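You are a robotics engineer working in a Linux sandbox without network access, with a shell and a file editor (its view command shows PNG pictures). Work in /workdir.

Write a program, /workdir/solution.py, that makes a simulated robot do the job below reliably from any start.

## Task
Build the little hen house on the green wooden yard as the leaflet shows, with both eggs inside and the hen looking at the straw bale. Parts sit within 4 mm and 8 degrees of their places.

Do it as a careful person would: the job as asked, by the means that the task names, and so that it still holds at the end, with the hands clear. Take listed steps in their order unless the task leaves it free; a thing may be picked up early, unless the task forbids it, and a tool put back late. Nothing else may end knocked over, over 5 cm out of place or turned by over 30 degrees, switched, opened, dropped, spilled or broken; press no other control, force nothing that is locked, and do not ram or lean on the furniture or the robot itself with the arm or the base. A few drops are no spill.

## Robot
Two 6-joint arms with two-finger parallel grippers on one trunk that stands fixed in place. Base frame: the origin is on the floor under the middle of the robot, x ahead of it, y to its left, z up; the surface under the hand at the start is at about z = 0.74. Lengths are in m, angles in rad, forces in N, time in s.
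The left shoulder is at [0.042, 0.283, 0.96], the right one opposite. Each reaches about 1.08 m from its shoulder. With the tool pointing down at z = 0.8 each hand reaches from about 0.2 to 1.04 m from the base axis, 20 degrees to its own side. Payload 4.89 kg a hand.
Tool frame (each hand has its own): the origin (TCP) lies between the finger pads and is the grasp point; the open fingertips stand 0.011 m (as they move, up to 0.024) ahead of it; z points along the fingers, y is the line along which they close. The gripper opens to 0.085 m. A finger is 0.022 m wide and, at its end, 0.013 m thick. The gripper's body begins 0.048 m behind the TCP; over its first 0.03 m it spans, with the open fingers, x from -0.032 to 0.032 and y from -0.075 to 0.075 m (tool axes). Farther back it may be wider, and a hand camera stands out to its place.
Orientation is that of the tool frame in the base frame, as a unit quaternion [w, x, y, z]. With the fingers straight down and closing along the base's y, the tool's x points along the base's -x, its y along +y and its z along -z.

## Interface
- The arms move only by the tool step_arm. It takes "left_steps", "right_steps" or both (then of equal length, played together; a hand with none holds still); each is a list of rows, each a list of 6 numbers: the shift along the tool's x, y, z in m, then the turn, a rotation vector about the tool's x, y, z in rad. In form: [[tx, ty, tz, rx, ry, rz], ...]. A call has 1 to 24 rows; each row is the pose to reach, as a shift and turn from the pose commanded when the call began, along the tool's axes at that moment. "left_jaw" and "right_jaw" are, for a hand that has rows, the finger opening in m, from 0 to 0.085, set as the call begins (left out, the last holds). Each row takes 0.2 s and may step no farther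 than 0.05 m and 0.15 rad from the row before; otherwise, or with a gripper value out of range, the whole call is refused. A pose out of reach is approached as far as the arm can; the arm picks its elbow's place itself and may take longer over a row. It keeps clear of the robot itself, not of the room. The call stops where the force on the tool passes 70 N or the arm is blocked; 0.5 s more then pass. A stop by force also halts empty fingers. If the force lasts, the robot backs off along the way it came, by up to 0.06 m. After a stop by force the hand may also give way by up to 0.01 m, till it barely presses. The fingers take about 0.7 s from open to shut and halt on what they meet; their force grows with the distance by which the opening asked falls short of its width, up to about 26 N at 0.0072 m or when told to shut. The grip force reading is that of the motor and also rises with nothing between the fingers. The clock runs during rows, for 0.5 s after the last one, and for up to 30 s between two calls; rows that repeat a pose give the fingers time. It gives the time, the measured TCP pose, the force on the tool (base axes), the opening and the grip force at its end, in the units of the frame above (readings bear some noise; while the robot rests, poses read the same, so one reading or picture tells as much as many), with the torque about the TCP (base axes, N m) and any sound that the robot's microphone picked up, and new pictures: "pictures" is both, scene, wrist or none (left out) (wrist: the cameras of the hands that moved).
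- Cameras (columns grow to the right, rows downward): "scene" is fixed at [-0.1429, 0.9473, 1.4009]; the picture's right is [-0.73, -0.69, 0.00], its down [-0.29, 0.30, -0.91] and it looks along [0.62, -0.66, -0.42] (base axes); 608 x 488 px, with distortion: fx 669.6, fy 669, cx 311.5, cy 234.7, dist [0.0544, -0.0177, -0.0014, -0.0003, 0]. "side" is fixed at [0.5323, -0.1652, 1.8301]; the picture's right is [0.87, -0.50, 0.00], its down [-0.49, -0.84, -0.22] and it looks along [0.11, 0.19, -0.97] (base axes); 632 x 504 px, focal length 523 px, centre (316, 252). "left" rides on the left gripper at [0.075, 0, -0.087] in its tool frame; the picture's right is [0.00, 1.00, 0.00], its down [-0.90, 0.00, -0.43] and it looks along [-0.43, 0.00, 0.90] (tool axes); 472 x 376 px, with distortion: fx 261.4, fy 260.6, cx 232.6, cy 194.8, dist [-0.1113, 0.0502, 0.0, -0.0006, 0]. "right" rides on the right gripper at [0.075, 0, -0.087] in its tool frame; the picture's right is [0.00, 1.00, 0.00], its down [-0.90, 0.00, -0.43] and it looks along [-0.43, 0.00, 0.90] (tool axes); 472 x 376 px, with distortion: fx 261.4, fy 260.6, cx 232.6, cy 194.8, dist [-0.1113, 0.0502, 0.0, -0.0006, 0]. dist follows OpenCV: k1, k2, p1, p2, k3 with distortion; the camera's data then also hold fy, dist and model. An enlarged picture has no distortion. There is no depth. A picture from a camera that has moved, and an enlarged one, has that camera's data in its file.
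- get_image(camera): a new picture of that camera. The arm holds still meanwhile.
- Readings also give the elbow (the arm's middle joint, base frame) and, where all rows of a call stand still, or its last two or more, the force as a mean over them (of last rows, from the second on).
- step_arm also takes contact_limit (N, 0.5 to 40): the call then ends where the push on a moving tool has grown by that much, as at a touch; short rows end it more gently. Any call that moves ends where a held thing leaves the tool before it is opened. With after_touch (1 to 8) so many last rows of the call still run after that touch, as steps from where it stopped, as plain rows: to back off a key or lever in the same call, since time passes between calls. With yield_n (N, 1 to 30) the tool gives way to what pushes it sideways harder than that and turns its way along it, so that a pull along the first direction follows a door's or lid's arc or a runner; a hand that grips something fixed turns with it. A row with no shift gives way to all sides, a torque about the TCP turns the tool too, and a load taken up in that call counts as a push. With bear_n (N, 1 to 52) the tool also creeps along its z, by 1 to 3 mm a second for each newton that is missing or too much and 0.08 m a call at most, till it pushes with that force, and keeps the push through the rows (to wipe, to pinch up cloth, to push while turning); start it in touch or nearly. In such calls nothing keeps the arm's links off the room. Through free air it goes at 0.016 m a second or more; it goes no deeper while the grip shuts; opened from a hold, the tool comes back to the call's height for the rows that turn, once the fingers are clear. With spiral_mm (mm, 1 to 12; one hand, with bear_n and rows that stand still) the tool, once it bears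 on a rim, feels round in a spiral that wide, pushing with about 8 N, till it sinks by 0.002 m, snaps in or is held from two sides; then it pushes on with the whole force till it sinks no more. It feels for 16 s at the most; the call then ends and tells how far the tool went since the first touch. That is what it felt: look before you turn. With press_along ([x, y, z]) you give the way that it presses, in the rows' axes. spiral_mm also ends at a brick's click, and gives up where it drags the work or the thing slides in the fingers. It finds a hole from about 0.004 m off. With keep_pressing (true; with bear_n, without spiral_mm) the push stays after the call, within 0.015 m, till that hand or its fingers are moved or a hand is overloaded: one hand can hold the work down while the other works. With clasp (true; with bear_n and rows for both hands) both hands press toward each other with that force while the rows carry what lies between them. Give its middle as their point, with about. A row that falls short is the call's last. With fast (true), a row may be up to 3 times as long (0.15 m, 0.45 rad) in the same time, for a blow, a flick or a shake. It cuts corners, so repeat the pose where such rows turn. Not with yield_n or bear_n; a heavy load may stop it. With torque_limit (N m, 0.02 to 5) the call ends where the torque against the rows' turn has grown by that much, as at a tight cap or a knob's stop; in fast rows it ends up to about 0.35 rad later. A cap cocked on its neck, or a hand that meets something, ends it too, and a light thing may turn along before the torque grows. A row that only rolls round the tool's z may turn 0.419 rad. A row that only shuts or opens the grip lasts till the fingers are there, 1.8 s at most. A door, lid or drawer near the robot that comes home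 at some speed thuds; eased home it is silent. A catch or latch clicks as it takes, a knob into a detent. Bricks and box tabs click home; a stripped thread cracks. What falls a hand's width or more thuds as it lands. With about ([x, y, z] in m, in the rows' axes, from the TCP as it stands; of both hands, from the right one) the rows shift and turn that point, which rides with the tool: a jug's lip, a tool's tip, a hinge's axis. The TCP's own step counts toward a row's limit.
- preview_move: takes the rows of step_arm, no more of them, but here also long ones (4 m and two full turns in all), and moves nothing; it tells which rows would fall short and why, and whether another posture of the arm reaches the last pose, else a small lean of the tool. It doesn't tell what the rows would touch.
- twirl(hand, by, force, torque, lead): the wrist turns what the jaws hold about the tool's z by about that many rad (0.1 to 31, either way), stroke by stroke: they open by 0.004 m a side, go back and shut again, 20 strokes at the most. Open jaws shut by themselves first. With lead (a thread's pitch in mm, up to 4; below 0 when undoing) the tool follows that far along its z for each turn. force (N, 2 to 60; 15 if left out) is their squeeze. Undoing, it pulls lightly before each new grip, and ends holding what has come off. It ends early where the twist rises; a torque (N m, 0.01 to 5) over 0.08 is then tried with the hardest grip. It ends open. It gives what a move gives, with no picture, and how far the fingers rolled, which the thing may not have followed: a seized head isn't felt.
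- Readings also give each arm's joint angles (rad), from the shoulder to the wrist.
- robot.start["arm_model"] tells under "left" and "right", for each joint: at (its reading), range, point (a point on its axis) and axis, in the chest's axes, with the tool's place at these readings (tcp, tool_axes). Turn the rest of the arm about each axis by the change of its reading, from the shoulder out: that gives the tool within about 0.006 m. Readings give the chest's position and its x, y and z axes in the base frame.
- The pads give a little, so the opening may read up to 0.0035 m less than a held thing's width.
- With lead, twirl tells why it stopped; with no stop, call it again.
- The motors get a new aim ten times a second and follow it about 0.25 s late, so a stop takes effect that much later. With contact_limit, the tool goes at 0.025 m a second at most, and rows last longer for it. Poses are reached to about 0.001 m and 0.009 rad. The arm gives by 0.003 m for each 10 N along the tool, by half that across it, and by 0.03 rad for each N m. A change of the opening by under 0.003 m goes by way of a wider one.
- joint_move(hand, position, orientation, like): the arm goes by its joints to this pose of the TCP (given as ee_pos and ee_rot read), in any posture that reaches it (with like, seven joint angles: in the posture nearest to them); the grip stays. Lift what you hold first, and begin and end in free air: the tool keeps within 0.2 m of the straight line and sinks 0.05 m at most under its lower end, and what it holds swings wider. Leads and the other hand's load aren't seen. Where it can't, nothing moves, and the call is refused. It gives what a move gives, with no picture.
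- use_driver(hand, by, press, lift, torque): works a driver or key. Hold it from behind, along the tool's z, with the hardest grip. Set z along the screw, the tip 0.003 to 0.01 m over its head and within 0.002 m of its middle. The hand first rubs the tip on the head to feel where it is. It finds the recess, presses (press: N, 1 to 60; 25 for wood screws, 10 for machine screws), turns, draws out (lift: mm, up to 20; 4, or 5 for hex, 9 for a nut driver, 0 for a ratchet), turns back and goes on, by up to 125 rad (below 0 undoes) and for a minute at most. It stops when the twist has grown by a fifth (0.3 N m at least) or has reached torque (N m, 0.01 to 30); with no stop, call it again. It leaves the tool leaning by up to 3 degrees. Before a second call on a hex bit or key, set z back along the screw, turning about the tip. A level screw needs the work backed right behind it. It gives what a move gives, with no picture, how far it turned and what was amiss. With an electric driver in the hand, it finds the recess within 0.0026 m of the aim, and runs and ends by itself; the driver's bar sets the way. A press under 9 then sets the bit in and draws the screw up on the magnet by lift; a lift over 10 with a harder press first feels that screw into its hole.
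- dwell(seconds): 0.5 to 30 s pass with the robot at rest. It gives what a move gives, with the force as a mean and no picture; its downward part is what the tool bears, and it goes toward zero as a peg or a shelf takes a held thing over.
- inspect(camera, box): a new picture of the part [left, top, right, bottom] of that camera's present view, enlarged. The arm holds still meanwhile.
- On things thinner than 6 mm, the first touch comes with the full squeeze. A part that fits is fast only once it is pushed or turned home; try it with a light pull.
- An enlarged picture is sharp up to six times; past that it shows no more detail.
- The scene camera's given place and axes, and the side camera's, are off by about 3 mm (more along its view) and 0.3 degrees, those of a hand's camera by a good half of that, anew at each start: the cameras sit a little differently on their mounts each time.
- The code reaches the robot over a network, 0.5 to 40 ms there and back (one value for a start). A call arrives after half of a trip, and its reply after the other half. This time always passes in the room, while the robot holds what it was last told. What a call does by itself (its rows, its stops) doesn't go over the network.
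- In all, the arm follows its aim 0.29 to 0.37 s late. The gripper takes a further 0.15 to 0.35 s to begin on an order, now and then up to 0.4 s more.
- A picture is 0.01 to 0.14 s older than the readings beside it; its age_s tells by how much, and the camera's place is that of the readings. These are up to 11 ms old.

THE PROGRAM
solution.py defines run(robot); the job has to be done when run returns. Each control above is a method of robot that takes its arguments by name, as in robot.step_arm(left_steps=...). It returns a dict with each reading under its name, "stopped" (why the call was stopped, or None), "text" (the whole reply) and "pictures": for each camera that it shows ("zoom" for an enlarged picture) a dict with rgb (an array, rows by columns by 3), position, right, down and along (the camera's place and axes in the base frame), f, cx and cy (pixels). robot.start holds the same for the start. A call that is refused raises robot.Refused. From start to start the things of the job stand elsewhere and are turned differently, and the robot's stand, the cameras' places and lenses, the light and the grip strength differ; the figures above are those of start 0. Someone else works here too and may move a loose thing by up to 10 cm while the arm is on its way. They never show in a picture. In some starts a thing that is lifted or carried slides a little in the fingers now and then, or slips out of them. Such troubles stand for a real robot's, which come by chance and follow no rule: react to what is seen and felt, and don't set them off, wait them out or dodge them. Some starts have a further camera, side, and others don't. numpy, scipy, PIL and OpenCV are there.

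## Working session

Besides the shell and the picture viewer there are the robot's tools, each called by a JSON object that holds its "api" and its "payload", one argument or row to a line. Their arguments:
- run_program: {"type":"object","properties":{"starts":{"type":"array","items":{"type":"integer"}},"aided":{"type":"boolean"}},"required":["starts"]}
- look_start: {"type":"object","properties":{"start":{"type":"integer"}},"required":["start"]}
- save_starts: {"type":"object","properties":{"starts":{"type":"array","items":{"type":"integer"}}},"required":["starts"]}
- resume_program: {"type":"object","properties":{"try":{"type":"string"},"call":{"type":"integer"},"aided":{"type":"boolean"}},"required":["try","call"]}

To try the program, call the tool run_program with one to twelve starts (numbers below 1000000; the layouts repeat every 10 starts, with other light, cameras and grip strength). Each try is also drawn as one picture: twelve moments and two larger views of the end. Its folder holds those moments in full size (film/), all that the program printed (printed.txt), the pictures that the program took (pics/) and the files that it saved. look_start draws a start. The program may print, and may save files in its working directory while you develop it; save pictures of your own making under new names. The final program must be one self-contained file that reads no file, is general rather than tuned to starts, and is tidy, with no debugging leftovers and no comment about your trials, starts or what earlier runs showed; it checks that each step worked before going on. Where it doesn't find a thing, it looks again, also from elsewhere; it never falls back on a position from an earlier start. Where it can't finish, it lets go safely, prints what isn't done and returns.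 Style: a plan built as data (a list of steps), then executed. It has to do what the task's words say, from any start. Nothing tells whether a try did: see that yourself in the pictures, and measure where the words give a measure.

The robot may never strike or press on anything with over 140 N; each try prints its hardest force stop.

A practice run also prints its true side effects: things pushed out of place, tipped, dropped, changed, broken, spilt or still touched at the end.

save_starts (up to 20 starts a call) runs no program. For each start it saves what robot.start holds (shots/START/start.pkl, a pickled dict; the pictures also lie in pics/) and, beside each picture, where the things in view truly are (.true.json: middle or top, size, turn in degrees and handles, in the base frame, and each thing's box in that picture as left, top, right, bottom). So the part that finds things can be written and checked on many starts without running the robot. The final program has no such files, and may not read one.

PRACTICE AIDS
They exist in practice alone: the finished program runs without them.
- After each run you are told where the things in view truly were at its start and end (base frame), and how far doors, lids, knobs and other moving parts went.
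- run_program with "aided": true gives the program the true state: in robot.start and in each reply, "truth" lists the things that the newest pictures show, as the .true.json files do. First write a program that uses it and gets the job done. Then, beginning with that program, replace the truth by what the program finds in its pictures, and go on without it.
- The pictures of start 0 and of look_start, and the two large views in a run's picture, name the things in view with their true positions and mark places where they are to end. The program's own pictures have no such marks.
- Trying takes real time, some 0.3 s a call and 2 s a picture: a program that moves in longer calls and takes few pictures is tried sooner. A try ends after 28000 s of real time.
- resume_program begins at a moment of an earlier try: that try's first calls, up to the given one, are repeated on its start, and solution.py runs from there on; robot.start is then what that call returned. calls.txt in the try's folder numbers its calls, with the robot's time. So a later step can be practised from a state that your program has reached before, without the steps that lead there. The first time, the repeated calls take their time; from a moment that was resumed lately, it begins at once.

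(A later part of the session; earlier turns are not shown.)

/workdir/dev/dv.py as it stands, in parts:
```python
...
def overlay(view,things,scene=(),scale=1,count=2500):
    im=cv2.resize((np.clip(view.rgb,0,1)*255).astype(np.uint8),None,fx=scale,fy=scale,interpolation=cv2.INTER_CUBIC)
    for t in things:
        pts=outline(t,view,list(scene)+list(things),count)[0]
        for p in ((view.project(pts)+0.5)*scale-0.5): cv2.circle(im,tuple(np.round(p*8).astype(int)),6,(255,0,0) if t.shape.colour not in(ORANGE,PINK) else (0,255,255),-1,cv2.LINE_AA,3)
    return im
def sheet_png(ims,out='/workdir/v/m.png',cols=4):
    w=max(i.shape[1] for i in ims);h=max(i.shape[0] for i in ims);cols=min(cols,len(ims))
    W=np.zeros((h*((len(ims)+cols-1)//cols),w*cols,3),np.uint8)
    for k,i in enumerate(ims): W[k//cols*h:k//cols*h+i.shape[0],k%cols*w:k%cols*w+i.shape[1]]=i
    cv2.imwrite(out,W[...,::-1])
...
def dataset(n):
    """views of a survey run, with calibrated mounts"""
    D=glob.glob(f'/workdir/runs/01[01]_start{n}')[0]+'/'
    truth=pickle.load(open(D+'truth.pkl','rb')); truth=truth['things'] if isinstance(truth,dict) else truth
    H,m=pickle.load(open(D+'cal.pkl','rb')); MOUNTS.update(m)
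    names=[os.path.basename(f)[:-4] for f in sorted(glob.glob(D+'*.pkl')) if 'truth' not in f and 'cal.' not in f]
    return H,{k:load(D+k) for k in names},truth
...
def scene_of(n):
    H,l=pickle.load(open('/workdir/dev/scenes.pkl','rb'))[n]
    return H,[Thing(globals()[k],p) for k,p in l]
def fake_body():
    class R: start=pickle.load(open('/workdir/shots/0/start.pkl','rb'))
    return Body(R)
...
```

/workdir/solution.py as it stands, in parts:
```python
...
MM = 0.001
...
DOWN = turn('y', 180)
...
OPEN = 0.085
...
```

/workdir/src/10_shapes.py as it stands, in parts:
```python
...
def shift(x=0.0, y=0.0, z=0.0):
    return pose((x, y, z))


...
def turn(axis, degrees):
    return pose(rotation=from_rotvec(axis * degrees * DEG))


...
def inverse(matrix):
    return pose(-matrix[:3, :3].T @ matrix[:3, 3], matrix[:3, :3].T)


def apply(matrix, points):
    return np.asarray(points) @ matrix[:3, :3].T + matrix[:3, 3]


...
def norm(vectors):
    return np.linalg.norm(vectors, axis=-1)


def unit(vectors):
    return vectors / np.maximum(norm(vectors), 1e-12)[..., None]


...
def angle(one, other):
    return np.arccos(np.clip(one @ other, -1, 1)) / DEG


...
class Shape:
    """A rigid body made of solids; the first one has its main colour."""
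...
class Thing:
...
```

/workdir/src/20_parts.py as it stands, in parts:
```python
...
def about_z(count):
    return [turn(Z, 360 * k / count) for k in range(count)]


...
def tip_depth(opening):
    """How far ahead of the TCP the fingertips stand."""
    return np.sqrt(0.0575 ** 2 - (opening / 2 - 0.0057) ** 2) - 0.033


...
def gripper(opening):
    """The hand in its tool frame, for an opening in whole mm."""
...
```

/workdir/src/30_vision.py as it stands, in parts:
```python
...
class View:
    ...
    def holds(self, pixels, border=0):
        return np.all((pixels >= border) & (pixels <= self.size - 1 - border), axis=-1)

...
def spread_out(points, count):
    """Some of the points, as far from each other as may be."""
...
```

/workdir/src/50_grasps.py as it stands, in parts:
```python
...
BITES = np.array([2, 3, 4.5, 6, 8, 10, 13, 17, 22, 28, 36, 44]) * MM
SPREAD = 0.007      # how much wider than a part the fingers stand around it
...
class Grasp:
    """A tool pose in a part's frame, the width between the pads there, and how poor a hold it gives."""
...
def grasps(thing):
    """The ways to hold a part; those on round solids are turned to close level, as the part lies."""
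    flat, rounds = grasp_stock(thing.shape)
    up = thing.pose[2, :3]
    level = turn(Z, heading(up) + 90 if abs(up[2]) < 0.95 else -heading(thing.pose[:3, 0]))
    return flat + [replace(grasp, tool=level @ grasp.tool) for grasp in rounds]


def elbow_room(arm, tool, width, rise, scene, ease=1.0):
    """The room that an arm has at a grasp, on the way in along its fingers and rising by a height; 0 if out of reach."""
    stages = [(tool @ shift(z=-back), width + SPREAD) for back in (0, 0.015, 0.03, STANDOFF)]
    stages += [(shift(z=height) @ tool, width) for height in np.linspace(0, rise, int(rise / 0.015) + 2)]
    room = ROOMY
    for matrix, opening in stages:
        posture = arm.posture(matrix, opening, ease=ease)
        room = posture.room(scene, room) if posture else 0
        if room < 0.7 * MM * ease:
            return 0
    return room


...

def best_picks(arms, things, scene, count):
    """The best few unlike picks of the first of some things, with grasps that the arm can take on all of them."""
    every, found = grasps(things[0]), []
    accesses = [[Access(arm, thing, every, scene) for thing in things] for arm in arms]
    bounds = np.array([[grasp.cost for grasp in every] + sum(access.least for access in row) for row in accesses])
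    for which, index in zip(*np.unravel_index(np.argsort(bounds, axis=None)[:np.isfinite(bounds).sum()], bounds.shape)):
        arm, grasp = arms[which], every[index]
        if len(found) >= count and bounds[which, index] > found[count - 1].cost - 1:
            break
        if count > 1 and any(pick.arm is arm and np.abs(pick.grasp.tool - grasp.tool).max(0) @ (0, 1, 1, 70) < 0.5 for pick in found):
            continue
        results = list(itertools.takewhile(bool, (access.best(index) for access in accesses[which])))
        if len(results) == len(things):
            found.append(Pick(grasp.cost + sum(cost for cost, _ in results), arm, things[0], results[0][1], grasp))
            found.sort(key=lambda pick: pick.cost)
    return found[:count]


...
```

```bash
cd /workdir && python3 - <<'E'
s=open('/workdir/src/50_grasps.py').read()
s=s.replace('''def elbow_room(''','''def grabs(thing):
    """Rough holds from above, on whatever lies between the pads, for a part that is too hemmed in for a proper grasp."""
    points, found = apply(thing.pose, thing.shape.wire), []
    for anchor, yaw, offset, bite in itertools.product(spread_out(points, 20), range(0, 180, 15), (-0.007, 0, 0.007), BITES[1:6:2]):
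        tips = shift(*anchor) @ turn(Z, yaw) @ DOWN @ shift(offset, 0, bite)
        local = apply(inverse(tips), points)
        local = local[(np.abs(local[:, 0]) < 0.011) & (local[:, 2] < 0)]
        local = local[np.argsort(local[:, 1])]
        pieces = np.split(local, np.flatnonzero(np.diff(local[:, 1]) > 0.02) + 1)
        piece = min(pieces, key=lambda piece: np.abs(piece[:, 1]).min())
        low, high = piece[0, 1], piece[-1, 1]
        one, other = (piece[np.abs(piece[:, 1] - side) < MM].mean(0) for side in (low, high))
        skew, margin = angle(unit(other - one), Y), min(-one[2], -other[2], 0.011 - abs(one[0]), 0.011 - abs(other[0]))
        if 2 * MM < high - low < OPEN - SPREAD and skew < 30 and margin > MM:
            tool = inverse(thing.pose) @ tips @ shift(0, (low + high) / 2, -tip_depth(high - low))
            cost = 1.5 * skew + 80 * MM / margin + 0.5 * norm(anchor - thing.centre) / MM
            found += [Grasp(thing.shape, tool @ roll, high - low, cost) for roll in about_z(2)]
    return found


def elbow_room(''')
s=s.replace('''def best_picks(arms, things, scene, count):
    """The best few unlike picks of the first of some things, with grasps that the arm can take on all of them."""
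    every, found = grasps(things[0]), []
''','''def best_picks(arms, things, scene, count, holds=grasps):
    """The best few unlike picks of the first of some things, with grasps that the arm can take on all of them."""
    every, found = holds(things[0]), []
''')
open('/workdir/src/50_grasps.py','w').write(s)
E
cat > /tmp/a.py <<'E'
exec(open('/workdir/dev/dv.py').read())
b=fake_body(); ims=[]
for n in (30,33,34,35):
    H,scene=scene_of(n); v=[t for t in scene if t.shape is VANE][0]; sc=[t for t in scene if not isinstance(t.shape,Part)]
    t0=time.time(); P=best_picks(b.arms,[v],sc,3,grabs); print(n,time.time()-t0)
    for p in P: print('  ',p.arm.side,round(p.cost),round(p.grasp.cost),round(p.grasp.width/MM),apply(p.grasp.tool,(0,0,tip_depth(p.grasp.width)))*1000,(apply(p.tool,(0,0,tip_depth(p.grasp.width)))[2]-H[2,3])*1000+33.5)
    H,V,tr=dataset(n)
    if P: ims+=[overlay(V['vane%d'%k],[Thing(Shape(*gripper(int(P[0].grasp.width/MM)).solids[:2]),P[0].tool)],sc,1,600) for k in range(3)]
sheet_png(ims,cols=3)
E
python3 /tmp/a.py
```

```text
30 13.911869525909424
   right 81 60 27 [-1.33 -1.94 -4.73] 16.18293883868918
   right 83 60 27 [-1.33 -1.94 -4.73] 16.18293883868918
   left 84 60 27 [-1.33 -1.94 -4.73] 16.18293883868918
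33 3.6166722774505615
   right 83 48 18 [-3.93  4.52 -5.94] 7.511402370171254
   right 86 48 18 [-3.93  4.52 -5.94] 7.511402370171254
   right 90 64 14 [19.53 -6.31 30.84] 27.282511336318564
34 3.596095085144043
   right 78 49 13 [-30.08   1.61  21.52] 2.3958980602686566
   right 92 52 14 [18.19 -3.16 25.6 ] 25.768057049985664
   right 94 52 14 [18.19 -3.16 25.6 ] 25.768057049985664
35 8.067623615264893
   right 78 39 56 [-15.32  -4.54   3.54] 0.6976229374359377
   right 78 39 56 [-15.32  -4.54   3.54] 0.6976229374359377
   right 88 53 6 [ -2.57  -4.21 -26.25] 0.9414500234940206
```

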